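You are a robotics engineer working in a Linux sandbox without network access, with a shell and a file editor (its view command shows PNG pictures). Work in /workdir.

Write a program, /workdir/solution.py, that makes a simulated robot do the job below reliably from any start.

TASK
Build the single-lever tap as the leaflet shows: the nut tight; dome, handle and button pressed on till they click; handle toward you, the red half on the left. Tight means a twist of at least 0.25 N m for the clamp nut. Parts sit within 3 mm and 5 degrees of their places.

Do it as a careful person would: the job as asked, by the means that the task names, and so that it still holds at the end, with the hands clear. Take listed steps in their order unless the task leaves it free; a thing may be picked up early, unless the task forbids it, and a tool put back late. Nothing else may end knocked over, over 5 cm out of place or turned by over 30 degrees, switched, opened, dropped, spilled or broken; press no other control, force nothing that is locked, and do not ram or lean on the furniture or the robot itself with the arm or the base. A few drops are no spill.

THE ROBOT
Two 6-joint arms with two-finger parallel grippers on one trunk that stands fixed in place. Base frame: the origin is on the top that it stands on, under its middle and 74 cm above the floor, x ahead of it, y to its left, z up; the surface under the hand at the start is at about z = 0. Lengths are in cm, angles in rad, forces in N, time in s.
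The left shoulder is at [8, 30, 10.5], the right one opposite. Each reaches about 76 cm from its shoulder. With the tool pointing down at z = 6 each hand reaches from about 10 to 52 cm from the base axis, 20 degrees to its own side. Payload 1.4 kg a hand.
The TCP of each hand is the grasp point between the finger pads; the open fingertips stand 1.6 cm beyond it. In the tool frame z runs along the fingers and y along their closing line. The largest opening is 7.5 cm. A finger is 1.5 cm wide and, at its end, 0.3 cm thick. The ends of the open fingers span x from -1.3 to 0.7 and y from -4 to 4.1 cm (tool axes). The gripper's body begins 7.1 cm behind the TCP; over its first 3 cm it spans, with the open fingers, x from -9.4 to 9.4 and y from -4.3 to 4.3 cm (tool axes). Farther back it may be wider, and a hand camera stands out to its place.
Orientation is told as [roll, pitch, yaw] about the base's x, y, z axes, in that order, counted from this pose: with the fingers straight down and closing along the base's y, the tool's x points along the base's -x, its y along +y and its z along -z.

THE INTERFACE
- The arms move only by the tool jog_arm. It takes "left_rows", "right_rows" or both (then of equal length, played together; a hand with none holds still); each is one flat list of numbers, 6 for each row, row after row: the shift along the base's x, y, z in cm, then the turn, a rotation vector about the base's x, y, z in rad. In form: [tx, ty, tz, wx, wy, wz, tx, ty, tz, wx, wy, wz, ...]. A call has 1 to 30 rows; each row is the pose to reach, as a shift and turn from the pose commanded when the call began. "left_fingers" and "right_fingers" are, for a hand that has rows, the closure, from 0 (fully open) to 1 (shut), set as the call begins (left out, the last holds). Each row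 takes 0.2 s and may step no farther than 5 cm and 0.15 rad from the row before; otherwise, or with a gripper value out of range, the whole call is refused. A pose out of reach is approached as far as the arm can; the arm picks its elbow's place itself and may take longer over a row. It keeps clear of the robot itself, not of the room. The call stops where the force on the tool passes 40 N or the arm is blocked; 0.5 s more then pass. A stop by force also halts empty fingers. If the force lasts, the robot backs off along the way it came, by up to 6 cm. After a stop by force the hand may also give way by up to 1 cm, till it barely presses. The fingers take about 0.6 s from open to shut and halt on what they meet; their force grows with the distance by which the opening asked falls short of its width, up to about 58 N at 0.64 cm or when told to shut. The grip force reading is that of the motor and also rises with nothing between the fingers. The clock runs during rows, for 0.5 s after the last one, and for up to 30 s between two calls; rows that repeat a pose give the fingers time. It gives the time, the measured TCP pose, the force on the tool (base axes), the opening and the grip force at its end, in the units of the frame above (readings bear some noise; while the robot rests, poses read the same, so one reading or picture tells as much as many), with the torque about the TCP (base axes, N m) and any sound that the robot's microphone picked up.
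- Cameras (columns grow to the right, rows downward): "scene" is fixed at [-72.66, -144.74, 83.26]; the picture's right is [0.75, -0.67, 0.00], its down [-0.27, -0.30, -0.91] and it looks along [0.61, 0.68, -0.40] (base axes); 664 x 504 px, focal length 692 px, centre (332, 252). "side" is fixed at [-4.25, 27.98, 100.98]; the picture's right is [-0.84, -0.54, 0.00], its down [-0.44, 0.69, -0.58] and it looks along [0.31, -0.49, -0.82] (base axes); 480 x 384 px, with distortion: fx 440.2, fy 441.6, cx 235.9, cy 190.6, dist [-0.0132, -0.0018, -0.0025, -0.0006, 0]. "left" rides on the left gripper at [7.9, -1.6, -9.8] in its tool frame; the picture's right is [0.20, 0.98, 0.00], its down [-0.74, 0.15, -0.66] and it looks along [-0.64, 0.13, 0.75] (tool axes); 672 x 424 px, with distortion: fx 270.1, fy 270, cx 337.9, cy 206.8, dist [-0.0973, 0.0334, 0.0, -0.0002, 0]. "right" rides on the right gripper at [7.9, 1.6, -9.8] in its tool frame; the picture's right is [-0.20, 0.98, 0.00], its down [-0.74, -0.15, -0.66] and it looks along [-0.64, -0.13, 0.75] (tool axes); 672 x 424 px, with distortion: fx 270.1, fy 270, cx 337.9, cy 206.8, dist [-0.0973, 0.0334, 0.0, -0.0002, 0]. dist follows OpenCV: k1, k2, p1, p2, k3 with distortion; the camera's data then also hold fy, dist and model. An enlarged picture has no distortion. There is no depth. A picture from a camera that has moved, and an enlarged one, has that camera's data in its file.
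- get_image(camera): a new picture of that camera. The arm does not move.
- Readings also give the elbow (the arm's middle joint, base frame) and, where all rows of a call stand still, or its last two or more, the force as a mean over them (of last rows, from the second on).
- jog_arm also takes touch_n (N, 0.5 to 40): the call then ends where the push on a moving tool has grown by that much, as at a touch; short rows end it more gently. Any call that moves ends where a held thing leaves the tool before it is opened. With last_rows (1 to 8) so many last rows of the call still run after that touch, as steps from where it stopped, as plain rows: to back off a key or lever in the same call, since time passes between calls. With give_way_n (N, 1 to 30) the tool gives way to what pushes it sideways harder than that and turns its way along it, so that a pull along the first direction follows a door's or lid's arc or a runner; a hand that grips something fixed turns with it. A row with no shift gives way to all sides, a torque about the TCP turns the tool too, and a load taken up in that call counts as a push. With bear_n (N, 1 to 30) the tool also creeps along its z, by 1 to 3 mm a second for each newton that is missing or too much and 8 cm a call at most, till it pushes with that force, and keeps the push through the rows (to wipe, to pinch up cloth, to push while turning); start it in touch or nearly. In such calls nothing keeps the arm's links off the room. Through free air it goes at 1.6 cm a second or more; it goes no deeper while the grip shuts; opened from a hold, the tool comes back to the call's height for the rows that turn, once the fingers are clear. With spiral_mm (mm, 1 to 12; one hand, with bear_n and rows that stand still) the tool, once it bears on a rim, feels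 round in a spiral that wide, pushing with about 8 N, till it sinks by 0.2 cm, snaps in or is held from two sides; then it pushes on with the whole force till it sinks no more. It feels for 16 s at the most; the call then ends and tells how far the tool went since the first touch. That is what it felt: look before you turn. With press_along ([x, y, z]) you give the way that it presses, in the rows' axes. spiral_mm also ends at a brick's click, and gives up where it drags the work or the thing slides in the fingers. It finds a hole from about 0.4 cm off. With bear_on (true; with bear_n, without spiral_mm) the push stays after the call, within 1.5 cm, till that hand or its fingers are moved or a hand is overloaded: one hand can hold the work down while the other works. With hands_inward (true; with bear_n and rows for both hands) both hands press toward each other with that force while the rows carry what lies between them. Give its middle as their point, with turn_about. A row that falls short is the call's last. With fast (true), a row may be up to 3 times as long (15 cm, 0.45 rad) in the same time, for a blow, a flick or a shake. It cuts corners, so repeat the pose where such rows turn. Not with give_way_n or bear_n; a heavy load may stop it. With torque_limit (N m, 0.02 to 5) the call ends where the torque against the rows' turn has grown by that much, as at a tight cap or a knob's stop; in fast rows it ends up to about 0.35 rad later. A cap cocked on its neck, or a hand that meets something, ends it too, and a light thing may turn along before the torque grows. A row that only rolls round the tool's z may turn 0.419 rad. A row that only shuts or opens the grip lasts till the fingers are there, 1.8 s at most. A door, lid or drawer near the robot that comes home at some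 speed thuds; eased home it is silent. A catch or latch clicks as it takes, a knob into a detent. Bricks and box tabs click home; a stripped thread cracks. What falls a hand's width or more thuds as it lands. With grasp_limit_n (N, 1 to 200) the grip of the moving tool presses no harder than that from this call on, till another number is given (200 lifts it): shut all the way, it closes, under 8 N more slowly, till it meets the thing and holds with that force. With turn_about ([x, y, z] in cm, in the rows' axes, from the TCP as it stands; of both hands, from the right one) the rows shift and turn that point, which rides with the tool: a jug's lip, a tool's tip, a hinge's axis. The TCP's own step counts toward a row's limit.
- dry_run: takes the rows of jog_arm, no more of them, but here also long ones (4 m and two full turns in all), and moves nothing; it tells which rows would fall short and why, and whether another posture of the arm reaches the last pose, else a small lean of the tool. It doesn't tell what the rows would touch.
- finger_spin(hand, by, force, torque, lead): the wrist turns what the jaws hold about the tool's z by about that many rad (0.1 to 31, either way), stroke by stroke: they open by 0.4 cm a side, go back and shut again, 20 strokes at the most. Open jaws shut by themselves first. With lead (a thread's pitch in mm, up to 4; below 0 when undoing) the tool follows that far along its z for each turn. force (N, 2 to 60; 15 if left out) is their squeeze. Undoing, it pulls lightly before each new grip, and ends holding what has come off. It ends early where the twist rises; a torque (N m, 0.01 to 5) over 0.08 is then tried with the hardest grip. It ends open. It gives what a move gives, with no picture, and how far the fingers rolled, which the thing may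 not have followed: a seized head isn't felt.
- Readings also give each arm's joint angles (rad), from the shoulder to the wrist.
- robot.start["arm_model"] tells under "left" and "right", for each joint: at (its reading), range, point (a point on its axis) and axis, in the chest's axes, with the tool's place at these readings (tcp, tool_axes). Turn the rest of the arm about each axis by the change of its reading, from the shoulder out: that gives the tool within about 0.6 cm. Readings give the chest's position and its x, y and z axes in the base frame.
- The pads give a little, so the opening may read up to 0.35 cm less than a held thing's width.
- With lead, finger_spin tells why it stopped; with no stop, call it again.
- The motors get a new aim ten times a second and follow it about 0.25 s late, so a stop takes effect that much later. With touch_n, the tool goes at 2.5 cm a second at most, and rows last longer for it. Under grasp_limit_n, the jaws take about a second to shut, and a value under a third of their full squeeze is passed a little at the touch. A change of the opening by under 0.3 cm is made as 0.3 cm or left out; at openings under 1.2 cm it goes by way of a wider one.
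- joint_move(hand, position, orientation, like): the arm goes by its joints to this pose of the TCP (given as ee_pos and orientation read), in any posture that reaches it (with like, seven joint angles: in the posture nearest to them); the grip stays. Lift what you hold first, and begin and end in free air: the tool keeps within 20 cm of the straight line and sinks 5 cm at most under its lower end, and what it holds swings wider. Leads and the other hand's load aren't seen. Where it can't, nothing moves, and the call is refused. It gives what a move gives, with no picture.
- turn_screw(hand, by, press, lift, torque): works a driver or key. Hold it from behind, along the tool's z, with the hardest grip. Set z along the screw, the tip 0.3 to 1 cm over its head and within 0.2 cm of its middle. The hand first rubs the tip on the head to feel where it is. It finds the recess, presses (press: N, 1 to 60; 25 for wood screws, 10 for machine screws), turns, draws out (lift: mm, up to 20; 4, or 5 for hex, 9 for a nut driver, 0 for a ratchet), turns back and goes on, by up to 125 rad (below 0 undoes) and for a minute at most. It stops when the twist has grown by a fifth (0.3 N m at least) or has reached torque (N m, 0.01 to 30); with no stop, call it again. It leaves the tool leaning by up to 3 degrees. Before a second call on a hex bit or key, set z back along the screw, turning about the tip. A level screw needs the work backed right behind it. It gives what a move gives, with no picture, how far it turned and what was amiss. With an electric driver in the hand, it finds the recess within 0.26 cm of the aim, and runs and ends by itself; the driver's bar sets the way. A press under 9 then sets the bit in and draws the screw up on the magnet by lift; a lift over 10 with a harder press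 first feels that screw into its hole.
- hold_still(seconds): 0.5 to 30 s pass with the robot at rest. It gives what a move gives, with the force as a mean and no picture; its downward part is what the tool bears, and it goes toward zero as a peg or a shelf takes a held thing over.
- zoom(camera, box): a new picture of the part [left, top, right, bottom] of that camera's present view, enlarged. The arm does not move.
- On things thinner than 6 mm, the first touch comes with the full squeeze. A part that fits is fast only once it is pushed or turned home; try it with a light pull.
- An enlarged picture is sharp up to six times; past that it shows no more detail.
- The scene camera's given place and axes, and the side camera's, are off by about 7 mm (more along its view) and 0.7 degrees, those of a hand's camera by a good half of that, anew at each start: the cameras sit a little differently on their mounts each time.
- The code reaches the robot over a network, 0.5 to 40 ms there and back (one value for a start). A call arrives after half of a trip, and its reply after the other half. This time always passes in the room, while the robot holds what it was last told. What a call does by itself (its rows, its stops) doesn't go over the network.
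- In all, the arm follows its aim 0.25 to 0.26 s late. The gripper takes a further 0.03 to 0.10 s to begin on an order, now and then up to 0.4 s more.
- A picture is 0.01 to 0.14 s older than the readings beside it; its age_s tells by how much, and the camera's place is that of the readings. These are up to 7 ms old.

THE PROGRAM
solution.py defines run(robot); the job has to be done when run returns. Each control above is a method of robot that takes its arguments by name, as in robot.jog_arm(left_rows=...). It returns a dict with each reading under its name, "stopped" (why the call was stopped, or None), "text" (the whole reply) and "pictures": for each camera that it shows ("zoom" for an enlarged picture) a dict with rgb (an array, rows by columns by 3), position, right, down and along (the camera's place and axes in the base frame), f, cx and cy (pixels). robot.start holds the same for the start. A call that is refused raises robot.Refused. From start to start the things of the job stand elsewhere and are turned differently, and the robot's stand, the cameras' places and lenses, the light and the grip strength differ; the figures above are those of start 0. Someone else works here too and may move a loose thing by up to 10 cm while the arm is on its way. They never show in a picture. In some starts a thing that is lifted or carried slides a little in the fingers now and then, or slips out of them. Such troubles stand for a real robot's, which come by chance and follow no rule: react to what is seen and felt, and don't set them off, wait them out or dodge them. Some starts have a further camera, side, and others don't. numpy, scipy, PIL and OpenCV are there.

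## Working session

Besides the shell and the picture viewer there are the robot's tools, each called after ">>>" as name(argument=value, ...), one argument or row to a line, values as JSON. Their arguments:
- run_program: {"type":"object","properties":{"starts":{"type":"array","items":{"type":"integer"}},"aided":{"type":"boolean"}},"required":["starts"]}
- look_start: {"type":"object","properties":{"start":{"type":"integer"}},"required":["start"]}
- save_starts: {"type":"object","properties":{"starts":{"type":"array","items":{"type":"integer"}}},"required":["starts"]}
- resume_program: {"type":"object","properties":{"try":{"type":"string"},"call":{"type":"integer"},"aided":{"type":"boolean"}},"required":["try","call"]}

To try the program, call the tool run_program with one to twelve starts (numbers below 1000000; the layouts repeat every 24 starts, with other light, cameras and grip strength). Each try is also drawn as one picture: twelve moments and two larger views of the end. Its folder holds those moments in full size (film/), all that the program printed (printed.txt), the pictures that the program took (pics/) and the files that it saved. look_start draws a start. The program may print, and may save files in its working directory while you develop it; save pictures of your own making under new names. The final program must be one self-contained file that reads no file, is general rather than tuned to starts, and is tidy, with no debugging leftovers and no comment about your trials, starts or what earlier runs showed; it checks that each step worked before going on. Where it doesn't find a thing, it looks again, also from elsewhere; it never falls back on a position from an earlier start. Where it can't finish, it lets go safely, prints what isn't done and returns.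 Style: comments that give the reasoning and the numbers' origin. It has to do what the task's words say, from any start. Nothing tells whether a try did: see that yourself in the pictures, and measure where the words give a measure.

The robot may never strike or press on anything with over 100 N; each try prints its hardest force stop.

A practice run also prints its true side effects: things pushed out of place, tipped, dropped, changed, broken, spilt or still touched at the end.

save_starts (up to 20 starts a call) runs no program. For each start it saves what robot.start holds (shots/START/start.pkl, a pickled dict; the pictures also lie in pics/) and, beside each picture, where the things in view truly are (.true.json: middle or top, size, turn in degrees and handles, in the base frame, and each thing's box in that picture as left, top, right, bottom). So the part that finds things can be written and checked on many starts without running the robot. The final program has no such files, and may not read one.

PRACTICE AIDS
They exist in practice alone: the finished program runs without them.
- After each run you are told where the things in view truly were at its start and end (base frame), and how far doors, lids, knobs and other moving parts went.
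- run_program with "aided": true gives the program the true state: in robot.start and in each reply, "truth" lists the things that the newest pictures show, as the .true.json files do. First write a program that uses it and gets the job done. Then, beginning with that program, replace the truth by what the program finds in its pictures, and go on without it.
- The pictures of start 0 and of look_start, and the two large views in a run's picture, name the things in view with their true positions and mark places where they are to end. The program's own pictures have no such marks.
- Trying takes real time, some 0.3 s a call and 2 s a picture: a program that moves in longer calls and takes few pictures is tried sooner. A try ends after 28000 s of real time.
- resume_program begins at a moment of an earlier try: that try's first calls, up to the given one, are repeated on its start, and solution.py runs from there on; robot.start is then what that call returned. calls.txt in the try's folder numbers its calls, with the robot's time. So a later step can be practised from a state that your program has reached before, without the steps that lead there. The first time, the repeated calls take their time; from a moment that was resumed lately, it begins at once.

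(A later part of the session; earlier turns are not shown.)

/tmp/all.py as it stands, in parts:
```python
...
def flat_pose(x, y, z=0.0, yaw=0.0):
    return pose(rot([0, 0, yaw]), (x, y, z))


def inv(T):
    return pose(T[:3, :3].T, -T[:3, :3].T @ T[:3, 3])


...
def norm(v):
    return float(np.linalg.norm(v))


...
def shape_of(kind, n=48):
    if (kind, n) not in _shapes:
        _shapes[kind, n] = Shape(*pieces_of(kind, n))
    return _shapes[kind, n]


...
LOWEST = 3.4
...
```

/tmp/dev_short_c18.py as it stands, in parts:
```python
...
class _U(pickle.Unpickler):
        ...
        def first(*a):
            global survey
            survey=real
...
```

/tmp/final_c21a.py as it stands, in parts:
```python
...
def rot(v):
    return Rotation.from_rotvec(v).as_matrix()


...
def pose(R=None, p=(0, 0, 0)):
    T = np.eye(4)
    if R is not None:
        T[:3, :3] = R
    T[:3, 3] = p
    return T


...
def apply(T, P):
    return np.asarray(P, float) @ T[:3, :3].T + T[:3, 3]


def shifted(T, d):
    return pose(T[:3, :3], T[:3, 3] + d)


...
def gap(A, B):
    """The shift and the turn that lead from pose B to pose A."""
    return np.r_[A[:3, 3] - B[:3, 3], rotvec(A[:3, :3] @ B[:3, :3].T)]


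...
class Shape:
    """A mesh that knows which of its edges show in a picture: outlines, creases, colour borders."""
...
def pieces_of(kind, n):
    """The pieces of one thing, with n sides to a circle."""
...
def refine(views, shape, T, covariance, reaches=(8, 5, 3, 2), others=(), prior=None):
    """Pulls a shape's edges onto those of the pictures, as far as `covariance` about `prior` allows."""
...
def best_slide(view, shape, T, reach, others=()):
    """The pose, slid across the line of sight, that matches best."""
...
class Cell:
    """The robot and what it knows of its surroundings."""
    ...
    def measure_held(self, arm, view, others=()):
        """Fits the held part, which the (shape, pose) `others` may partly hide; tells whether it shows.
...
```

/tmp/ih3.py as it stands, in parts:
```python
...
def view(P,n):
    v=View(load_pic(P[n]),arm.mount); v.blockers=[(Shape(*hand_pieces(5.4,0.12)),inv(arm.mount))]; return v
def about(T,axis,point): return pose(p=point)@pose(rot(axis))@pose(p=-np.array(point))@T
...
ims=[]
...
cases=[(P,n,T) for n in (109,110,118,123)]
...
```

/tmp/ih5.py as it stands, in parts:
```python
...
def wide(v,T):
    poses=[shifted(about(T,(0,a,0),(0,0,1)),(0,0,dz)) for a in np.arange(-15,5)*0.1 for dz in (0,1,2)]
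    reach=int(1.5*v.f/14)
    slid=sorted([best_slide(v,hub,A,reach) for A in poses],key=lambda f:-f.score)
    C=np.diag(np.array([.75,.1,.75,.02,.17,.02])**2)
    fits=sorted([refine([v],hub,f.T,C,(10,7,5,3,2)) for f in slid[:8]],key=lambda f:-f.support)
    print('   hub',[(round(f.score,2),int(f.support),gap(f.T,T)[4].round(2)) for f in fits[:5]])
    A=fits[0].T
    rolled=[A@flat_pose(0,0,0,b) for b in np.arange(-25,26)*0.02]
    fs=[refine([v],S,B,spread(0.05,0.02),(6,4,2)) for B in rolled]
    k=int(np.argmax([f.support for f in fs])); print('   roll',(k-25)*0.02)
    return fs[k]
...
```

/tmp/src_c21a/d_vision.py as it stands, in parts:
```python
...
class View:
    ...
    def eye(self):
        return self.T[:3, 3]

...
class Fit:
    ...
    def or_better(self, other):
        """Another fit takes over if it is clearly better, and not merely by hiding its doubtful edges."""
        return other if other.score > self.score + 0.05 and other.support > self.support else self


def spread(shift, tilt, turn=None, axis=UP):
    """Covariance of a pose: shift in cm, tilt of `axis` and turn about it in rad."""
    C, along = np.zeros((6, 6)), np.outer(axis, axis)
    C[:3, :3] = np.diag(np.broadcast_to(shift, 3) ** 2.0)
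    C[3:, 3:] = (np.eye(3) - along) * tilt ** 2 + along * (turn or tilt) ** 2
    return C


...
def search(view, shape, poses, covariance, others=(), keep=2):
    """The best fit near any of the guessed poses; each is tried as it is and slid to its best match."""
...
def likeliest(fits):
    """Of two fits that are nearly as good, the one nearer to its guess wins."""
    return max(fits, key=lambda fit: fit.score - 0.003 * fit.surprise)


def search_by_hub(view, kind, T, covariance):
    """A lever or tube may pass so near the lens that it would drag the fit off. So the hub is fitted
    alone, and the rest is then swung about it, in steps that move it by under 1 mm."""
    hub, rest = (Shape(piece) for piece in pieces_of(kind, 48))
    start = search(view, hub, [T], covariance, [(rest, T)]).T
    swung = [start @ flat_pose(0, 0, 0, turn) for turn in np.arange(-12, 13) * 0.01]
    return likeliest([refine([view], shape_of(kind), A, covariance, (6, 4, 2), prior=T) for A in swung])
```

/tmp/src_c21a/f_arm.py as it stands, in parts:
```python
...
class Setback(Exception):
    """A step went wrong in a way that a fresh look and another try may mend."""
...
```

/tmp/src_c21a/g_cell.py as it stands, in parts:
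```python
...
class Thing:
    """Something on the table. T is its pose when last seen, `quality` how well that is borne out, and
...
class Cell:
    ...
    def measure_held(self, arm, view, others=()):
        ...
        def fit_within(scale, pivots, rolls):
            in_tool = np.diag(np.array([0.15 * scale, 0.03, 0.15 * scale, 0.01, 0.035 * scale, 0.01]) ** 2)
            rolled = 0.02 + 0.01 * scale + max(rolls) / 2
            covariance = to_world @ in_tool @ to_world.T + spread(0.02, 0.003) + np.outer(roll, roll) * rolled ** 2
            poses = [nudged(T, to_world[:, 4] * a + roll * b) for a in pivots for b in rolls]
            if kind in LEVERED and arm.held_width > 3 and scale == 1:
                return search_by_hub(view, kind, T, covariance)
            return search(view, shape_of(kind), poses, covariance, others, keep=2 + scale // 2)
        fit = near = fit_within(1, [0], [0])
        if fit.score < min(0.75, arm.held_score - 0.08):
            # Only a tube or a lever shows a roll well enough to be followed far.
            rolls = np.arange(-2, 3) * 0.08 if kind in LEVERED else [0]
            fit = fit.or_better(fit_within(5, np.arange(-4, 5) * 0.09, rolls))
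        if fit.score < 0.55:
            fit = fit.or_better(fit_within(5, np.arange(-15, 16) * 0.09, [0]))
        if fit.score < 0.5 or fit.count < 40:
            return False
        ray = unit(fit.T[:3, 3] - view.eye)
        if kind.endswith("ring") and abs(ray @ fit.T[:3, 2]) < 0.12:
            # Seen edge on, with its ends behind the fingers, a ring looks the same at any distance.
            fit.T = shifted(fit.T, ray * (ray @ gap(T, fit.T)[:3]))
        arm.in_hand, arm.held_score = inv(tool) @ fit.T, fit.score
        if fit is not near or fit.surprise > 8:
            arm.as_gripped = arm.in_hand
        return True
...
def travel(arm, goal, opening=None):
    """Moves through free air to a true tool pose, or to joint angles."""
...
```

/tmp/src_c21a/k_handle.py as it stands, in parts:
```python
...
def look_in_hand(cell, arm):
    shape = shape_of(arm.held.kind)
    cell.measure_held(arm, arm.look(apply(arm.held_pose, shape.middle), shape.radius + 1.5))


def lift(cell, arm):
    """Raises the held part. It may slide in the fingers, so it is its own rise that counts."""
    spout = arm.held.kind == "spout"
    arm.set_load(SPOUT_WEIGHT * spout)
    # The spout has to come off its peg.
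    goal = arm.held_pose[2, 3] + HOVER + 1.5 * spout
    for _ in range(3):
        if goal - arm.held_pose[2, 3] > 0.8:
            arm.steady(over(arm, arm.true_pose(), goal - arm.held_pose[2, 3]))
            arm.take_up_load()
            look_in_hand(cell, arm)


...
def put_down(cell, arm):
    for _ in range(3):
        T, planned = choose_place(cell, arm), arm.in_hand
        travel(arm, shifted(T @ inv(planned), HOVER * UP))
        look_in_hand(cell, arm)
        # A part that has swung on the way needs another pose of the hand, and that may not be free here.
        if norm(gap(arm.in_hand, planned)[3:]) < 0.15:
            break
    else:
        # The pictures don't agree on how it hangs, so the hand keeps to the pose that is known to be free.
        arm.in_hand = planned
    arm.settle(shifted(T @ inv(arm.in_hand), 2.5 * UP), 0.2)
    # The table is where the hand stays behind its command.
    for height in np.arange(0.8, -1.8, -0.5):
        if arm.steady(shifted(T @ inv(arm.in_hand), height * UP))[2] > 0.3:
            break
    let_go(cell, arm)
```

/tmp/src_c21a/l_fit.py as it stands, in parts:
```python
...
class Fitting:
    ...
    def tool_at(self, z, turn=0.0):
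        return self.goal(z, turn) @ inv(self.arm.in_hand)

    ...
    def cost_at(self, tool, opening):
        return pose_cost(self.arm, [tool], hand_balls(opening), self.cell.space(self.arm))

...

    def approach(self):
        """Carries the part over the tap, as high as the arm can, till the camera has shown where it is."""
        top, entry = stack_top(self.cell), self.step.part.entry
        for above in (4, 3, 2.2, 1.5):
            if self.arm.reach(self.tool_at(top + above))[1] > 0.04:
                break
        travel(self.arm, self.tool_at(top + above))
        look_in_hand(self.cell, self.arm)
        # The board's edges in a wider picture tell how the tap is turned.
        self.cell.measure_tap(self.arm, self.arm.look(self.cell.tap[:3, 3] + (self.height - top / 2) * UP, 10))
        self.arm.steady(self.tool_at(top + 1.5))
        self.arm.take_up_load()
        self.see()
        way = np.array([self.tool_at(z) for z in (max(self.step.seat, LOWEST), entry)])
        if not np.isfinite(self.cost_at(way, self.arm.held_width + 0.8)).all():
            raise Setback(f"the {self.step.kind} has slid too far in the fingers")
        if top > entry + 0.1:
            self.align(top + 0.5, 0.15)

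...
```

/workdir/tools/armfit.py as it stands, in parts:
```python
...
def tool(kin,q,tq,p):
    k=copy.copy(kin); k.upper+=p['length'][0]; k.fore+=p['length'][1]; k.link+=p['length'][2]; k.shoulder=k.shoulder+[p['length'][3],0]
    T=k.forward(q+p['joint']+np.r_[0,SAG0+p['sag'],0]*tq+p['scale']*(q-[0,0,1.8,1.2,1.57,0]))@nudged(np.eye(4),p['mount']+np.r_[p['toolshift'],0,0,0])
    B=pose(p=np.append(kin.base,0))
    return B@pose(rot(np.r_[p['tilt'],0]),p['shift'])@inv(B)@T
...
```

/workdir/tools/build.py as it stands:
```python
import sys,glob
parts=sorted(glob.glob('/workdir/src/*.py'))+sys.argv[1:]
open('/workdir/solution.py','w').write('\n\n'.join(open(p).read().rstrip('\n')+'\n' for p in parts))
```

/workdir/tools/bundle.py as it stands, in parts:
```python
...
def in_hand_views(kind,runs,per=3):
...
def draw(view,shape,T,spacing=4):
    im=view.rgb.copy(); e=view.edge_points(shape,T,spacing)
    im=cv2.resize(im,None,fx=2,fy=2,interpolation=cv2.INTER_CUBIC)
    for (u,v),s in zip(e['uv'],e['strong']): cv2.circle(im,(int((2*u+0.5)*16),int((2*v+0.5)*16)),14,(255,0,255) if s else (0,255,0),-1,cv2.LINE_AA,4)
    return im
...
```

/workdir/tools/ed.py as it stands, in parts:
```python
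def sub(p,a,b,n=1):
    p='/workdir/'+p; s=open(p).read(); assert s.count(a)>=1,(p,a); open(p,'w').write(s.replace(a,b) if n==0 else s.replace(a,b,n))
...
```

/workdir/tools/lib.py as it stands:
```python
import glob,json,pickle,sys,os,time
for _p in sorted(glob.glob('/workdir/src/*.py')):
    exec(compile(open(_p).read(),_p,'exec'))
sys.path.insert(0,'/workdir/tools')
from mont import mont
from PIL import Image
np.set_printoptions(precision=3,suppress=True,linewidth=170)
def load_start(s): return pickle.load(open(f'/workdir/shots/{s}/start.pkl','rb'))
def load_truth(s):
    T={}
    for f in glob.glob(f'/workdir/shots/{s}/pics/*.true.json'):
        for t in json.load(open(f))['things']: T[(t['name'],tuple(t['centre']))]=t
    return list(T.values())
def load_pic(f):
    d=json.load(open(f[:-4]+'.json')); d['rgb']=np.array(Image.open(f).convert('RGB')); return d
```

View /tmp/m.png

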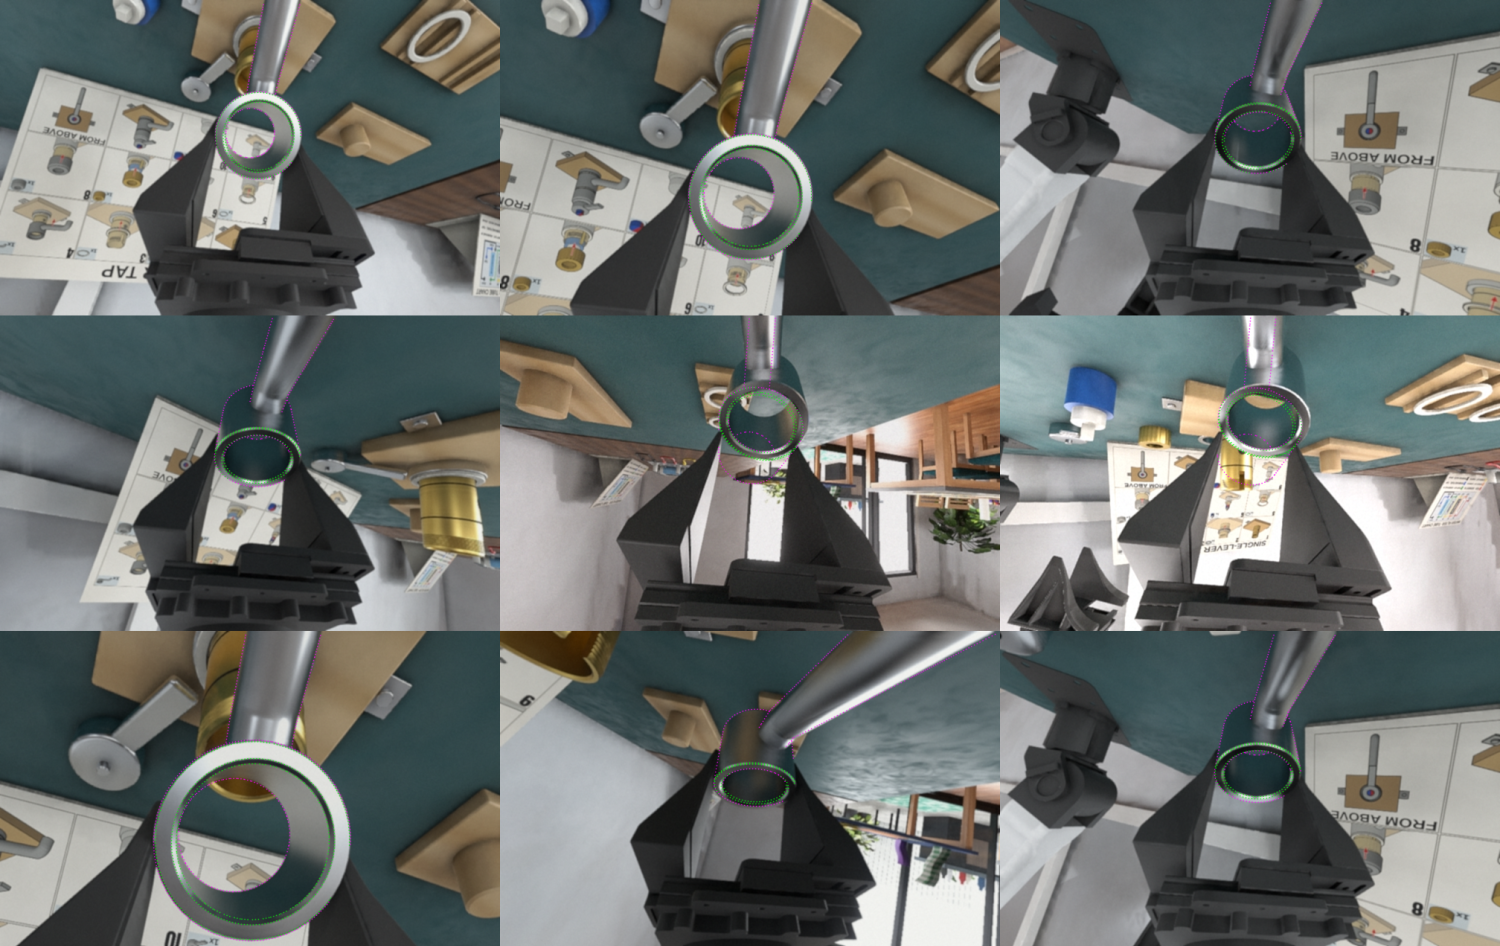

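```bash
cd /workdir && sed -e 's/for dz in (0,1,2)/for dz in (0,1,2,3)/; s/slid\[:8\]/slid[:16]/; s/(round(f.score,2),int(f.support),gap(f.T,T)\[4\].round(2))/"%.2f %d %.2f z%.1f"%(f.score,f.support,gap(f.T,T)[4],apply(f.T,(0,0,2.7))[2])/' /tmp/ih5.py > /tmp/ih6.py && python /tmp/ih6.py; sed -n 146,153p <(grep -v "TEXT jog_arm stops so far" runs/056_start7026/out.txt) | cut -c1-250
```

```text
[134, 136]
   hub ['0.95 270 -0.82 z2.1', '0.94 269 -0.82 z2.1', '0.94 269 -0.82 z2.1', '0.94 268 -0.82 z2.1', '0.84 218 -0.75 z2.1']
   roll 0.28
109 new 0.96 n 339 sup 151 (1.0s) [ 0.02 -0.81 -0.26] [-0.7   0.19  2.11] [-0.44  0.1   1.66] [ 0.84 -0.    0.54] [ 0.54  0.01 -0.84]
   hub ['0.96 276 -0.82 z2.1', '0.96 275 -0.82 z2.1', '0.96 275 -0.82 z2.1', '0.95 273 -0.82 z2.1', '0.86 228 -0.81 z2.1']
   roll 0.26
110 new 0.97 n 493 sup 221 (1.2s) [ 0.02 -0.81 -0.26] [-0.69  0.18  2.11] [-0.44  0.1   1.66] [ 0.84 -0.    0.54] [ 0.54  0.   -0.84]
   hub ['0.91 237 -0.27 z2.3', '0.89 232 -0.28 z2.3', '0.87 225 -0.28 z2.3', '0.79 192 -0.28 z2.4', '0.67 143 -0.24 z2.8']
   roll 0.24
118 new 0.94 n 318 sup 135 (1.3s) [-0.05 -0.27 -0.25] [-0.06  0.19  2.31] [-0.44  0.1   1.66] [1.   0.   0.02] [ 0.02  0.   -1.  ]
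   hub ['0.85 194 -0.09 z2.2', '0.84 191 -0.09 z2.2', '0.83 186 -0.09 z2.2', '0.60 108 -0.15 z2.6', '0.61 105 -0.03 z3.0']
   roll 0.26
123 new 0.82 n 287 sup 99 (1.1s) [-0.07 -0.09 -0.25] [0.06 0.17 2.23] [-0.44  0.1   1.66] [ 0.99 -0.   -0.16] [-0.16  0.01 -0.99]
   hub ['0.60 124 -1.46 z2.8', '0.56 112 -0.97 z4.6', '0.55 111 -1.16 z4.1', '0.55 109 -1.33 z3.6', '0.55 109 -1.10 z4.3']
   roll 0.08
134 new 0.60 n 316 sup 63 (1.0s) [ 0.01 -1.46 -0.09] [ 0.   -0.01  2.79] [0.1  0.   1.03] [ 0.45 -0.08  0.89] [ 0.89 -0.02 -0.46]
   hub ['0.64 132 -1.51 z2.8', '0.61 127 -1.43 z3.3', '0.58 124 -0.74 z3.6', '0.59 120 -1.43 z3.1', '0.53 105 -0.45 z4.5']
   roll 0.06
136 new 0.61 n 302 sup 63 (0.9s) [ 0.01 -1.51 -0.07] [-0.02 -0.07  2.8 ] [0.1  0.   1.03] [ 0.4  -0.06  0.91] [ 0.91 -0.01 -0.41]
   hub ['0.81 216 -0.82 z2.1', '0.81 215 -0.82 z2.1', '0.67 152 -0.79 z2.1', '0.54 100 -0.90 z2.0', '0.44 56 -0.69 z1.9']
   roll 0.26
112 new 0.82 n 728 sup 248 (1.5s) [ 0.02 -0.81 -0.27] [-0.69  0.18  2.1 ] [-0.44  0.1   1.66] [ 0.84 -0.    0.54] [ 0.54  0.   -0.84]
   hub ['0.68 112 0.05 z2.2', '0.67 111 0.06 z2.2', '0.62 103 -0.07 z1.9', '0.64 100 0.05 z2.3', '0.63 100 0.05 z2.3']
   roll 0.04
107 new 0.72 n 292 sup 84 (1.0s) [-0.03  0.05 -0.03] [-0.68  0.24  2.24] [-0.44  0.1   1.66] [ 0.93  0.21 -0.29] [-0.29  0.   -0.96]
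   hub ['0.87 200 -0.09 z2.2', '0.86 197 -0.10 z2.2', '0.85 194 -0.10 z2.2', '0.79 174 -0.11 z2.4', '0.69 137 -0.07 z2.7']
   roll 0.22
121 new 0.90 n 290 sup 117 (1.1s) [-0.07 -0.09 -0.24] [0.08 0.18 2.19] [-0.44  0.1   1.66] [ 0.99  0.01 -0.15] [-0.15  0.   -0.99]
[129 223s]   steady [-0.02 -0.12  0.16 -0.19 -0.3   0.01]
[130 226s]   steady [-0.03  0.12 -0.05  0.15  0.18  0.01]
[131 227s] gripped True 5.46 52.2 [0.61 0.54 1.54 0.55 2.11 0.58] [ 0.03 -0.01 -0.03 -0.21 -0.1  -0.07]
[133 233s]   steady [ 0.34 -0.15  0.74 -0.9  -1.15  0.03]
[134 233s]    fit spout score 0.51 n 244 surprise 1 [ 0.05 -0.01 -0.03 -0.73 -0.21  1.84]  o82
[134 233s]    fit spout score 0.55 n 205 surprise 0 [-0.46 -0.06 -0.09 -0.11  1.86 -0.15]  o83
[134 233s]    fit spout score 0.56 n 180 surprise 0 [-0.47 -0.07 -0.08 -0.18  1.94 -0.36]  o84
[134 233s] PUT_DOWN spout
```

```bash
cd /workdir && cat > /tmp/ih7.py <<'EOF'
exec(open('/tmp/ih3.py').read().split("for P,n,T in cases:")[0])
hub,rest=(Shape(piece) for piece in pieces_of('spout',48))
for P,n,T in cases[-2:]:
  v=view(P,n)
  for flip in (0,1):
    T0=T@pose(rot([math.pi,0,0]),(0,0,4.7)) if flip else T
    poses=[shifted(about(about(T0,(c,0,0),(0,0,1)),(0,a,0),(0,0,1)),(0,0,dz)) for a in np.arange(-10,1)*0.1 for dz in (1,2,3,4) for c in (-.2,0,.2)]
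    reach=int(2.5*v.f/14)
    slid=sorted([best_slide(v,hub,A,reach) for A in poses],key=lambda f:-f.score)
    C=np.diag(np.array([.75,.3,.75,.1,.17,.1])**2)
    fits=sorted([refine([v],hub,f.T,C,(10,7,5,3,2)) for f in slid[:24]],key=lambda f:-f.support)
    print(n,flip,["%.2f %d"%(f.score,f.support) for f in fits[:4]],gap(fits[0].T,T0)[3:].round(2),apply(fits[0].T,(0,0,2.35)).round(2))
    ims.append(cv2.resize(draw(v,S,fits[0].T)[...,::-1],(672,424),interpolation=cv2.INTER_AREA))
im=np.vstack([np.hstack(ims[:2]),np.hstack(ims[2:])]); cv2.imwrite('/tmp/m.png',im)
EOF
python /tmp/ih7.py
```

```text
[134, 136]
134 0 ['0.86 250', '0.61 141', '0.59 128', '0.60 127'] [-0.04 -0.26  0.01] [2.03 0.08 3.61]
134 1 ['0.85 184', '0.85 183', '0.84 183', '0.84 180'] [-0.04 -0.26  0.01] [2.03 0.09 3.66]
136 0 ['0.56 114', '0.53 107', '0.53 106', '0.53 105'] [ 0.03 -0.73 -0.01] [ 0.46 -0.11  3.89]
136 1 ['0.61 99', '0.61 98', '0.61 98', '0.61 92'] [ 0.03 -0.73 -0.  ] [ 0.44 -0.11  3.93]
```

View /tmp/m.png

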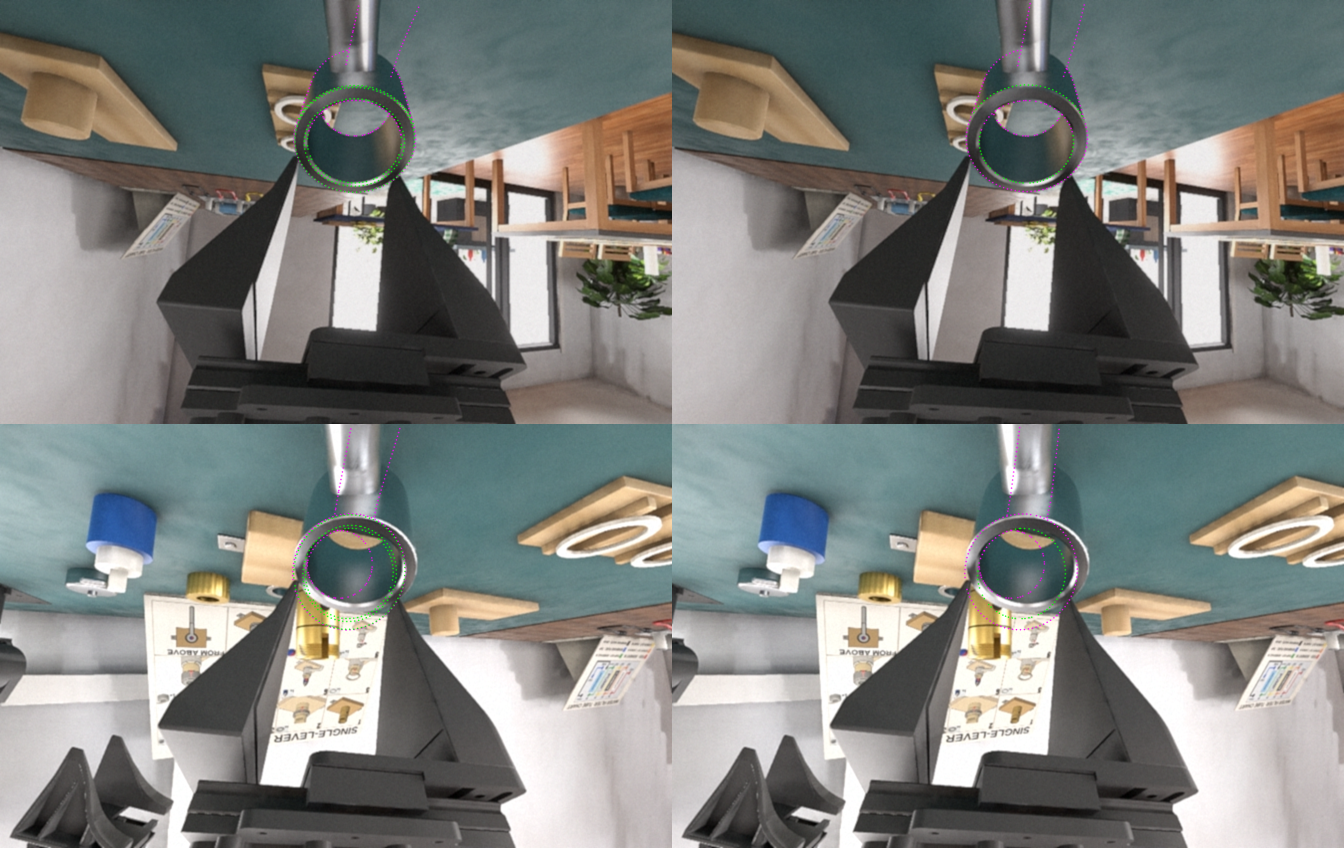

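```bash
cd /workdir && python - <<'EOF'
import sys
sys.path.insert(0,'tools')
from ed import *
s=open('src/d_vision.py').read()
s=s.rstrip('\n')+'''


def search_hanging(view, T, tool, others):
    """Finds a spout that was held at T and has swung far about the pads, or slid up to 2 cm along them.

    Its tube then rolls toward the plane of the swing, so here too the hub is fitted first.
    """
    pads, to_world = tool @ pose(p=(0, 0, 1)), np.kron(np.eye(2), tool[:3, :3])
    poses = [pads @ pose(rot([0, swing, 0]), (0, 0, slid)) @ inv(pads) @ T
             for swing in np.arange(-12, 13) * 0.1 for slid in (0, 1, 2)]
    covariance = to_world @ np.diag(np.array([0.75, 0.1, 0.75, 0.02, 0.17, 0.02]) ** 2) @ to_world.T
    hub = search(view, Shape(pieces_of("spout", 48)[0]), poses, covariance, others, keep=12).T
    fits = [refine([view], shape_of("spout"), hub @ flat_pose(0, 0, 0, turn), spread(0.05, 0.02), (6, 4, 2), others)
            for turn in np.arange(-30, 31) * 0.02]
    return max(fits, key=lambda fit: fit.support)
'''
open('src/d_vision.py','w').write(s)
sub('src/g_cell.py','''            fit = fit.or_better(fit_within(5, np.arange(-4, 5) * 0.09, rolls))
''','''            fit = fit.or_better(fit_within(5, np.arange(-4, 5) * 0.09, rolls))
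            if kind == "spout" and not by_tube and fit.score < 0.8:
                hanging = search_hanging(view, T, tool, others)
                fit = fit.or_better(hanging) if hanging.score > Thing.SURE else fit
''')
sub('src/l_fit.py','''    def approach(self):
''','''    def check_way(self):
        way = np.array([self.tool_at(z) for z in (max(self.step.seat, LOWEST), self.step.part.entry)])
        if not np.isfinite(self.cost_at(way, self.arm.held_width + 0.8)).all():
            raise Setback(f"the {self.step.kind} has slid too far in the fingers")

    def approach(self):
''')
sub('src/l_fit.py','''        way = np.array([self.tool_at(z) for z in (max(self.step.seat, LOWEST), entry)])
        if not np.isfinite(self.cost_at(way, self.arm.held_width + 0.8)).all():
            raise Setback(f"the {self.step.kind} has slid too far in the fingers")
        if top > entry''','''        self.check_way()
        if top > entry''')
sub('src/l_fit.py','''        travel(self.arm, self.tool_at(top + above))
        look_in_hand(self.cell, self.arm)
''','''        planned = self.arm.in_hand
        travel(self.arm, self.tool_at(top + above))
        look_in_hand(self.cell, self.arm)
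        if swung(self.arm, planned):
            self.check_way()
''')
sub('src/k_handle.py','''def lift(cell, arm):
''','''def swung(arm, planned):
    """Whether the held part has turned so far from how it was held that the hand needs another pose."""
    return norm(gap(arm.in_hand, planned)[3:]) > 0.15


def lift(cell, arm):
''')
sub('src/k_handle.py','''        # A part that has swung on the way needs another pose of the hand, and that may not be free here.
        if norm(gap(arm.in_hand, planned)[3:]) < 0.15:
''','''        if not swung(arm, planned):
''')
sub('src/d_vision.py','''    swung = [start @ flat_pose(0, 0, 0, turn) for turn in np.arange(-12, 13) * 0.01]
    return likeliest([refine([view], shape_of(kind), A, covariance, (6, 4, 2), prior=T) for A in swung])''','''    poses = [start @ flat_pose(0, 0, 0, turn) for turn in np.arange(-12, 13) * 0.01]
    return likeliest([refine([view], shape_of(kind), A, covariance, (6, 4, 2), prior=T) for A in poses])''')
EOF
cat src/*.py > /tmp/all.py; python tools/lint.py /tmp/all.py; cat tools/rp.py | head -30; sed -n 8,30p tools/bundle.py; sed -n 120,200p src/f_arm.py
```

```text
undefined set()
unused {'_'}
attrs never read set()
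long []
import sys,io; sys.path.insert(0,'/workdir/tools')
from sv import *
class _U(pickle.Unpickler):
    def persistent_load(self,p): return globals()[p[1]] if p[0]=='cls' else None
def load_ck(run,s,tag):
    st,n,clock=_U(open(f'/workdir/runs/{run}_start{s}/ck_{tag}.pkl','rb')).load()
    c=st['cell']
    if len(c.calibration.x)<57 and not globals().get('KEEP_OLD'):
        old=c.calibration.x; c.calibration=Calibration(); c.calibration.x[-3:]=old[-3:]
        for a in c.arms:
            a.offset=27*(a.name=='right'); a.home_place=np.append(a.kin.base+(33.8,0),11.7); a.home=a.kin.inverse(tool_pose(a.home_place))[0]; a.home_torques=a.kin.weight_torques(a.home)
    return st
def whole_views(run,s,cell):
    for f in sorted(glob.glob(f'/workdir/runs/{run}_start{s}/pics/*.png')):
        name=f.split('_')[-1][:-4]
        if name not in('left','right') or f.split('/')[-1].startswith('000'): continue
        arm=cell.arms[name=='right']; v=View(load_pic(f))
        v.blockers=[(Shape(*hand_pieces(0,0.12)),inv(arm.mount))]
        yield f.split('/')[-1],arm,v
def in_hand_views(kind,runs,per=3):
    out=[]
    for d in runs:
        run,s=d.split('/')[-1].split('_start')
        try: cell=load_ck(run,s,'p1')['cell']; W=[json.loads(l) for l in open(d+'/weigh.txt')]
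        except Exception: continue
        P=pic_files(d)
        L=open(d+'/out.txt').read().splitlines(); got=[]; g=None
        for i,l in enumerate(L):
            n=int(l[1:].split()[0]) if l.startswith('[') else 0
            if 'gripped True' in l: g=n; op=float(l.split()[4])
            if 'LET_GO' in l or 'SETBACK' in l: g=None
            if g and 'fit %s score'%kind in l and not any(n==x[0] for x in got):
                w=[w for w in W if w['kind']==kind and w['n']>g]
                if w: got.append((n,g,op,w[0]))
        for g in sorted({x[1] for x in got}):
            for n,_,op,w in [x for x in got if x[1]==g][:per]:
                if n not in P: continue
                arm=cell.arms[w['arm']=='right']; v=View(load_pic(P[n]),arm.mount)
                v.blockers=[(Shape(*hand_pieces(op,0.12)),inv(arm.mount))]
                out.append(dict(name=f'{run}_{s}_{n}',grip=f'{run}_{s}_{g}',view=v,T=np.array(w['in_hand']),op=op,arm=w['arm']))
    return out
def draw(view,shape,T,spacing=4):

    def errors(self, q=None, x=None):
        """The error of the whole arm in base axes, the joints' offsets at the angles q or else at home,
        and the error left in tool axes."""
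        x = (self.cell.calibration.x if x is None else x)[self.offset:self.offset + Calibration.SIZE]
        sags, tilt = np.r_[0, x[6:10], 0], rot([*x[25:], 0])
        offsets = x[:6] + sags * self.home_torques
        whole = pose(tilt, self.home_place + x[22:25] - tilt @ self.kin.forward(self.home + offsets)[:3, 3])
        if q is not None:
            offsets = x[:6] + sags * (self.kin.weight_torques(q) + (self.load and self.load_torques(q)))
        return whole, offsets, nudged(np.eye(4), x[10:16] + x[16:22])

    def true_pose(self, q=None, x=None):
        q = self.read_angles() if q is None else q
        whole, offsets, rest = self.errors(q, x)
        return whole @ self.kin.forward(q + offsets) @ rest

    def chain(self, q):
        """Kinematics.chain for joint readings (..., 6), true to a few mm."""
        whole, offsets, _ = self.errors()
        T, points = self.kin.chain(q + offsets)
        return whole @ T, apply(whole, points)

    def reach(self, T):
        """The reverse of `chain`: joint readings for poses (..., 4, 4), and their least distance from a limit."""
        whole, offsets, _ = self.errors()
        return self.kin.inverse(inv(whole) @ T, offsets)

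    def angles(self, T, force=0.0):
        """The joint command that brings the tool truly to T, and presses straight down there."""
        whole, offsets, rest = self.errors(self.reach(T)[0])
        q = self.kin.inverse(inv(whole) @ T @ inv(rest), offsets)[0]
        if force:
            # The push acts along the axis of the held part, or else through the tool point.
            lever = np.zeros(3) if self.held is None else T[:3, :3] @ self.in_hand[:3, 3] / 100
            J = self.kin.jacobian(q)
            q = q + (J[:3].T @ (-force * UP) / 100 + J[3:].T @ np.cross(lever, -force * UP)) / STIFFNESS
        return q

    # ---- moves
    def run(self, commands, opening=None):
        """Plays joint commands as rows; tells whether it got through them, for a row that is out of
        reach ends a call. Any stop, by force or for a lost part, is a setback."""
        poses, before = [self.sent], self.read_angles()
        for T in self.command(np.array(commands)):
            last, d = poses[-1], gap(T, poses[-1])
            count = math.ceil(max(norm(d[:3]) / 4.8, norm(d[3:]) / 0.14, 1e-9))
            poses += [nudged(last, d * k / count) for k in range(1, count + 1)]
        poses, through = poses[1:], True
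        fingers = {} if opening is None else {f"{self.name}_fingers": float(np.clip(1 - opening / FULL_OPENING, 0, 1))}
        while poses and through:
            now, poses = poses[:30], poses[30:]
            rows = np.concatenate([gap(T, self.sent) for T in now]).tolist()
            reply = self.cell.call("jog_arm", **{f"{self.name}_rows": rows}, **fingers)
            through = not reply["stopped"] and "out of reach" not in reply["text"]
            self.aim, self.sent = commands[-1], now[-1]
        if not through:
            self.take_up_load()
        self.cell.calibration.fade(self, norm(self.read_angles() - before))
        if reply["stopped"]:
            raise Setback(reply["stopped"])
        return through

    def tremble(self, commands, strength, fading):
        """Plays joint commands with a tremor that fades over the last rows. Its offsets swap their
        sign each row, and are so combined that the tool point hardly moves."""
        signs = np.array(list(itertools.product((1, -1), repeat=6))) * TREMOR
        quiet = signs[np.linalg.norm(signs @ self.kin.jacobian(commands[-1])[:3].T, axis=1).argmin()]
        left = np.arange(len(commands))[::-1]
        self.run(commands + np.outer(strength * np.minimum(left / fading, 1) * (-1) ** left, quiet))

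    def line_commands(self, T, speed):
        start = self.true_pose(self.aim)
        d = gap(T, start)
        # 0.2 s a row; a turn counts as the way of a point 15 cm off.
        count = math.ceil(max(norm(d[:3]), 15 * norm(d[3:])) / (0.2 * speed) + 0.5)
        return [self.angles(nudged(start, d * t)) for t in eased(count)]

    def line(self, T, speed=5.0):
        self.tremble(self.line_commands(T, speed), 0.7, 2)
```

```bash
cd /workdir && python tools/build.py >/dev/null && head -5 tools/sv.py && cat > /tmp/ih8.py <<'EOF'
exec(open('/tmp/ih3.py').read().split("for P,n,T in cases:")[0])
arm.true_pose=lambda *a,**k: np.eye(4)
class Th: kind='spout'
arm.held=Th(); arm.held_width=5.4
P,n,T=cases[0]; arm.in_hand=arm.as_gripped=T; arm.held_score=1.0
for n in (107,109,110,112,114,116,118,121,123):
    t=time.time(); ok=Cell.measure_held(cell,arm,view(P,n))
    print(n,ok,'%.2f'%arm.held_score,gap(arm.in_hand,T).round(2),'%.1fs'%(time.time()-t))
V=in_hand_views('spout',sorted(glob.glob('/workdir/runs/056_start*'))+sorted(glob.glob('/workdir/runs/05[12]_start*')),per=2)
print(len(V)); rng=np.random.default_rng(0)
for r in V:
    if r['op']<3: continue
    v,T=r['view'],r['T']; out=[]
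    arm.held_width=r['op']
    arm.in_hand=arm.as_gripped=T; arm.held_score=1.0; ok=Cell.measure_held(cell,arm,v); ref,sc=arm.in_hand,arm.held_score
    h=search_hanging(v,T,np.eye(4),())
    A=about(about(T,rng.uniform(-.25,.25)*T[:3,2],(0,0,1)),(0,rng.uniform(.3,.9)*np.sign(T[0,0]),0),(0,0,1))
    arm.in_hand=arm.as_gripped=A; arm.held_score=sc; ok2=Cell.measure_held(cell,arm,v)
    d=lambda X:'%.2f/%.2f'%(norm(gap(X,ref)[:3]),norm(gap(X,ref)[3:]))
    print(r['name'],ok,'%.2f'%sc,d(T),'| hanging %.2f'%h.score,d(h.T),'| from swung',ok2,'%.2f'%arm.held_score,d(arm.in_hand))
EOF
python /tmp/ih8.py
```

```text
import sys; sys.path.insert(0,'/workdir/tools')
from lib import *
def load_survey(s):
    f=sorted(glob.glob(f'/workdir/runs/*_start{s}/survey.pkl'))[-1]
    return pickle.load(open(f,'rb'))
[134, 136]
107 True 0.77 [-0.04  0.04  0.1  -0.01  0.01 -0.01] 0.3s
109 True 0.95 [-2.38  0.14  0.11  0.02 -0.81 -0.26] 1.4s
110 True 0.97 [-2.38  0.14  0.12  0.02 -0.81 -0.26] 0.4s
112 True 0.82 [-2.38  0.14  0.1   0.02 -0.81 -0.27] 0.5s
114 True 0.83 [-2.37  0.14  0.1   0.02 -0.81 -0.27] 0.5s
116 True 0.94 [-2.39  0.14  0.11  0.02 -0.81 -0.26] 0.3s
118 True 0.93 [-0.34  0.16  0.74 -0.05 -0.27 -0.25] 1.7s
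121 True 0.91 [ 0.29  0.16  0.57 -0.08 -0.09 -0.24] 0.5s
123 True 0.81 [ 0.26  0.14  0.62 -0.07 -0.09 -0.25] 0.3s
74
056_7008_164 True 0.92 0.04/0.00 | hanging 0.90 0.01/0.00 | from swung True 0.90 0.01/0.00
056_7008_166 True 0.96 0.04/0.00 | hanging 0.97 0.01/0.00 | from swung True 0.82 0.02/0.13
056_7009_108 True 0.84 0.03/0.00 | hanging 0.85 0.03/0.01 | from swung True 0.86 0.03/0.00
056_7009_110 True 0.94 0.07/0.00 | hanging 0.94 0.02/0.00 | from swung True 0.95 0.02/0.00
056_7010_116 True 0.92 0.04/0.00 | hanging 0.82 0.01/0.44 | from swung True 0.81 0.00/0.46
056_7010_118 True 0.95 0.04/0.00 | hanging 0.87 0.01/0.60 | from swung True 0.92 0.00/0.08
056_7010_143 True 0.97 0.03/0.01 | hanging 0.97 0.00/0.00 | from swung True 0.96 0.00/0.00
056_7010_145 True 0.98 0.02/0.01 | hanging 0.97 0.00/0.00 | from swung True 0.98 0.01/0.00
056_7011_112 True 0.95 0.02/0.01 | hanging 0.94 0.01/0.12 | from swung True 0.94 0.01/0.12
056_7011_114 True 0.91 0.13/0.04 | hanging 0.83 0.02/0.53 | from swung True 0.83 0.11/0.03
056_7011_137 True 0.91 0.03/0.02 | hanging 0.90 0.02/0.01 | from swung True 0.90 0.02/0.01
056_7011_139 True 0.90 0.03/0.01 | hanging 0.91 0.02/0.02 | from swung True 0.90 0.02/0.01
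056_7012_135 True 0.86 0.07/0.00 | hanging 0.87 0.02/0.00 | from swung True 0.87 0.01/0.00
056_7012_137 True 0.90 0.07/0.01 | hanging 0.87 0.02/0.33 | from swung True 0.87 0.02/0.18
056_7013_184 True 0.93 0.03/0.00 | hanging 0.94 0.00/0.00 | from swung True 0.94 0.01/0.00
056_7013_186 True 0.93 0.04/0.00 | hanging 0.93 0.01/0.00 | from swung True 0.91 0.01/0.00
056_7014_107 True 0.98 0.03/0.01 | hanging 0.97 0.02/0.00 | from swung True 0.98 0.02/0.00
056_7014_109 True 0.95 0.04/0.01 | hanging 0.95 0.01/0.00 | from swung True 0.95 0.01/0.00
056_7015_137 True 0.91 0.03/0.01 | hanging 0.91 0.01/0.00 | from swung True 0.91 0.01/0.00
056_7015_139 True 0.94 0.02/0.01 | hanging 0.94 0.00/0.00 | from swung True 0.94 0.00/0.00
056_7016_136 True 0.89 0.02/0.01 | hanging 0.89 0.01/0.00 | from swung True 0.89 0.01/0.00
056_7016_138 True 0.85 0.02/0.01 | hanging 0.84 0.01/0.00 | from swung True 0.84 0.01/0.00
056_7017_111 True 0.87 0.10/0.02 | hanging 0.86 0.02/0.00 | from swung True 0.87 0.02/0.01
056_7017_113 True 0.92 0.11/0.01 | hanging 0.93 0.02/0.00 | from swung True 0.93 0.02/0.00
056_7018_138 True 0.93 0.09/0.01 | hanging 0.93 0.02/0.00 | from swung True 0.92 0.02/0.01
056_7018_140 True 0.92 0.09/0.01 | hanging 0.90 0.02/0.00 | from swung True 0.91 0.01/0.00
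056_7026_134 True 0.88 2.72/0.26 | hanging 0.88 0.00/0.00 | from swung True 0.87 0.02/0.00
056_7026_136 False 1.00 0.00/0.00 | hanging 0.59 1.30/0.65 | from swung True 0.57 0.95/0.38
056_7026_176 True 0.92 0.06/0.01 | hanging 0.93 0.03/0.01 | from swung True 0.93 0.03/0.02
056_7026_178 True 0.88 0.06/0.01 | hanging 0.88 0.01/0.00 | from swung True 0.87 0.01/0.00
056_7026_267 True 0.91 0.01/0.00 | hanging 0.88 0.01/0.00 | from swung True 0.89 0.01/0.01
056_7026_269 True 0.92 0.03/0.01 | hanging 0.92 0.01/0.01 | from swung True 0.92 0.01/0.01
052_6000_137 True 0.91 0.03/0.01 | hanging 0.91 0.01/0.00 | from swung True 0.91 0.00/0.00
052_6000_139 True 0.92 0.03/0.01 | hanging 0.94 0.01/0.00 | from swung True 0.94 0.01/0.00
052_6001_125 True 0.78 0.04/0.01 | hanging 0.76 0.15/0.06 | from swung True 0.75 0.13/0.05
052_6001_127 True 0.91 0.01/0.00 | hanging 0.91 0.02/0.01 | from swung True 0.91 0.02/0.01
052_6004_137 True 0.98 0.09/0.05 | hanging 0.99 0.02/0.00 | from swung True 0.99 0.02/0.00
052_6004_140 True 0.96 0.10/0.05 | hanging 0.96 0.03/0.00 | from swung True 0.95 0.03/0.00
052_6008_142 True 0.93 0.03/0.00 | hanging 0.94 0.00/0.00 | from swung True 0.95 0.01/0.00
052_6008_144 True 0.88 0.04/0.00 | hanging 0.88 0.01/0.00 | from swung True 0.88 0.01/0.00
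052_6009_114 True 0.95 0.11/0.01 | hanging 0.96 0.02/0.01 | from swung True 0.94 0.01/0.00
052_6009_116 True 0.93 0.12/0.01 | hanging 0.95 0.01/0.01 | from swung True 0.95 0.01/0.01
052_6010_137 True 0.93 0.14/0.01 | hanging 0.93 0.02/0.00 | from swung True 0.94 0.02/0.00
052_6010_139 True 0.92 0.13/0.01 | hanging 0.89 0.02/0.01 | from swung True 0.80 0.09/0.03
052_6011_108 True 0.94 0.05/0.01 | hanging 0.88 0.01/0.21 | from swung True 0.87 0.01/0.07
052_6011_110 True 0.93 0.03/0.01 | hanging 0.93 0.01/0.01 | from swung True 0.93 0.01/0.01
052_6011_139 True 0.94 0.09/0.01 | hanging 0.93 0.01/0.00 | from swung True 0.93 0.01/0.00
052_6011_141 True 0.94 0.09/0.01 | hanging 0.94 0.01/0.00 | from swung True 0.94 0.01/0.00
052_6025_110 True 0.85 0.01/0.01 | hanging 0.85 0.01/0.01 | from swung True 0.85 0.01/0.01
052_6025_112 True 0.95 0.02/0.01 | hanging 0.94 0.01/0.01 | from swung True 0.94 0.00/0.00
052_6034_113 True 0.92 0.20/0.01 | hanging 0.93 0.02/0.01 | from swung True 0.91 0.03/0.01
052_6034_115 True 0.91 0.19/0.01 | hanging 0.71 0.04/0.02 | from swung True 0.71 0.08/0.03
052_6035_128 True 0.91 0.13/0.02 | hanging 0.92 0.02/0.01 | from swung True 0.92 0.02/0.01
052_6035_130 True 0.96 0.14/0.02 | hanging 0.96 0.02/0.00 | from swung True 0.98 0.02/0.00
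052_6035_153 True 0.87 0.06/0.01 | hanging 0.89 0.01/0.01 | from swung True 0.87 0.02/0.01
052_6035_155 True 0.88 0.06/0.01 | hanging 0.88 0.01/0.00 | from swung True 0.88 0.00/0.00
```

```bash
cd /workdir && python - <<'EOF'
import sys
sys.path.insert(0,'tools')
from ed import *
sub('src/d_vision.py','''    fits = [refine([view], shape_of("spout"), hub @ flat_pose(0, 0, 0, turn), spread(0.05, 0.02), (6, 4, 2), others)
            for turn in np.arange(-30, 31) * 0.02]
    return max(fits, key=lambda fit: fit.support)
''','''    fits = [refine([view], shape_of("spout"), hub @ flat_pose(0, 0, 0, turn), spread(0.05, 0.02), (6, 4, 2), others)
            for turn in np.arange(-30, 31) * 0.02]
    # A tube behind the hub hardly shows, so of equal fits the least rolled one wins.
    return max(fits, key=lambda fit: fit.score - 0.1 * norm(gap(fit.T, hub)[3:]))
''')
EOF
python tools/build.py >/dev/null; python /tmp/ih8.py > /tmp/o.txt; head -11 /tmp/o.txt; awk 'NR>11{split($8,a,"/"); split($NF,b,"/"); if (a[2]>0.04||b[2]>0.04||a[1]>0.2||b[1]>0.2) print}' /tmp/o.txt; cat src/*.py > /tmp/all.py; python tools/lint.py /tmp/all.py
```

```text
[134, 136]
107 True 0.77 [-0.04  0.04  0.1  -0.01  0.01 -0.01] 0.5s
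109 True 0.95 [-2.38  0.14  0.11  0.02 -0.81 -0.26] 2.2s
110 True 0.97 [-2.38  0.14  0.12  0.02 -0.81 -0.26] 0.7s
112 True 0.82 [-2.38  0.14  0.1   0.02 -0.81 -0.27] 0.9s
114 True 0.83 [-2.37  0.14  0.1   0.02 -0.81 -0.27] 1.0s
116 True 0.94 [-2.39  0.14  0.11  0.02 -0.81 -0.26] 0.9s
118 True 0.93 [-0.34  0.16  0.74 -0.05 -0.27 -0.25] 2.4s
121 True 0.91 [ 0.29  0.16  0.57 -0.08 -0.09 -0.24] 0.6s
123 True 0.81 [ 0.26  0.14  0.62 -0.07 -0.09 -0.25] 0.5s
74
056_7008_166 True 0.96 0.04/0.00 | hanging 0.97 0.01/0.00 | from swung True 0.82 0.02/0.13
056_7010_116 True 0.92 0.04/0.00 | hanging 0.92 0.00/0.08 | from swung True 0.91 0.00/0.08
056_7010_118 True 0.95 0.04/0.00 | hanging 0.95 0.00/0.00 | from swung True 0.92 0.00/0.08
056_7011_114 True 0.91 0.13/0.04 | hanging 0.94 0.02/0.06 | from swung True 0.83 0.11/0.03
056_7012_137 True 0.90 0.07/0.01 | hanging 0.92 0.02/0.09 | from swung True 0.91 0.02/0.22
056_7026_136 False 1.00 0.00/0.00 | hanging 0.66 1.30/0.55 | from swung True 0.57 0.95/0.38
052_6001_125 True 0.78 0.04/0.01 | hanging 0.76 0.15/0.06 | from swung True 0.75 0.13/0.05
052_6011_110 True 0.93 0.03/0.01 | hanging 0.94 0.00/0.00 | from swung True 0.93 0.01/0.34
052_6034_115 True 0.91 0.19/0.01 | hanging 0.75 0.08/0.09 | from swung True 0.77 0.10/0.20
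undefined set()
unused {'_'}
attrs never read set()
long []
```

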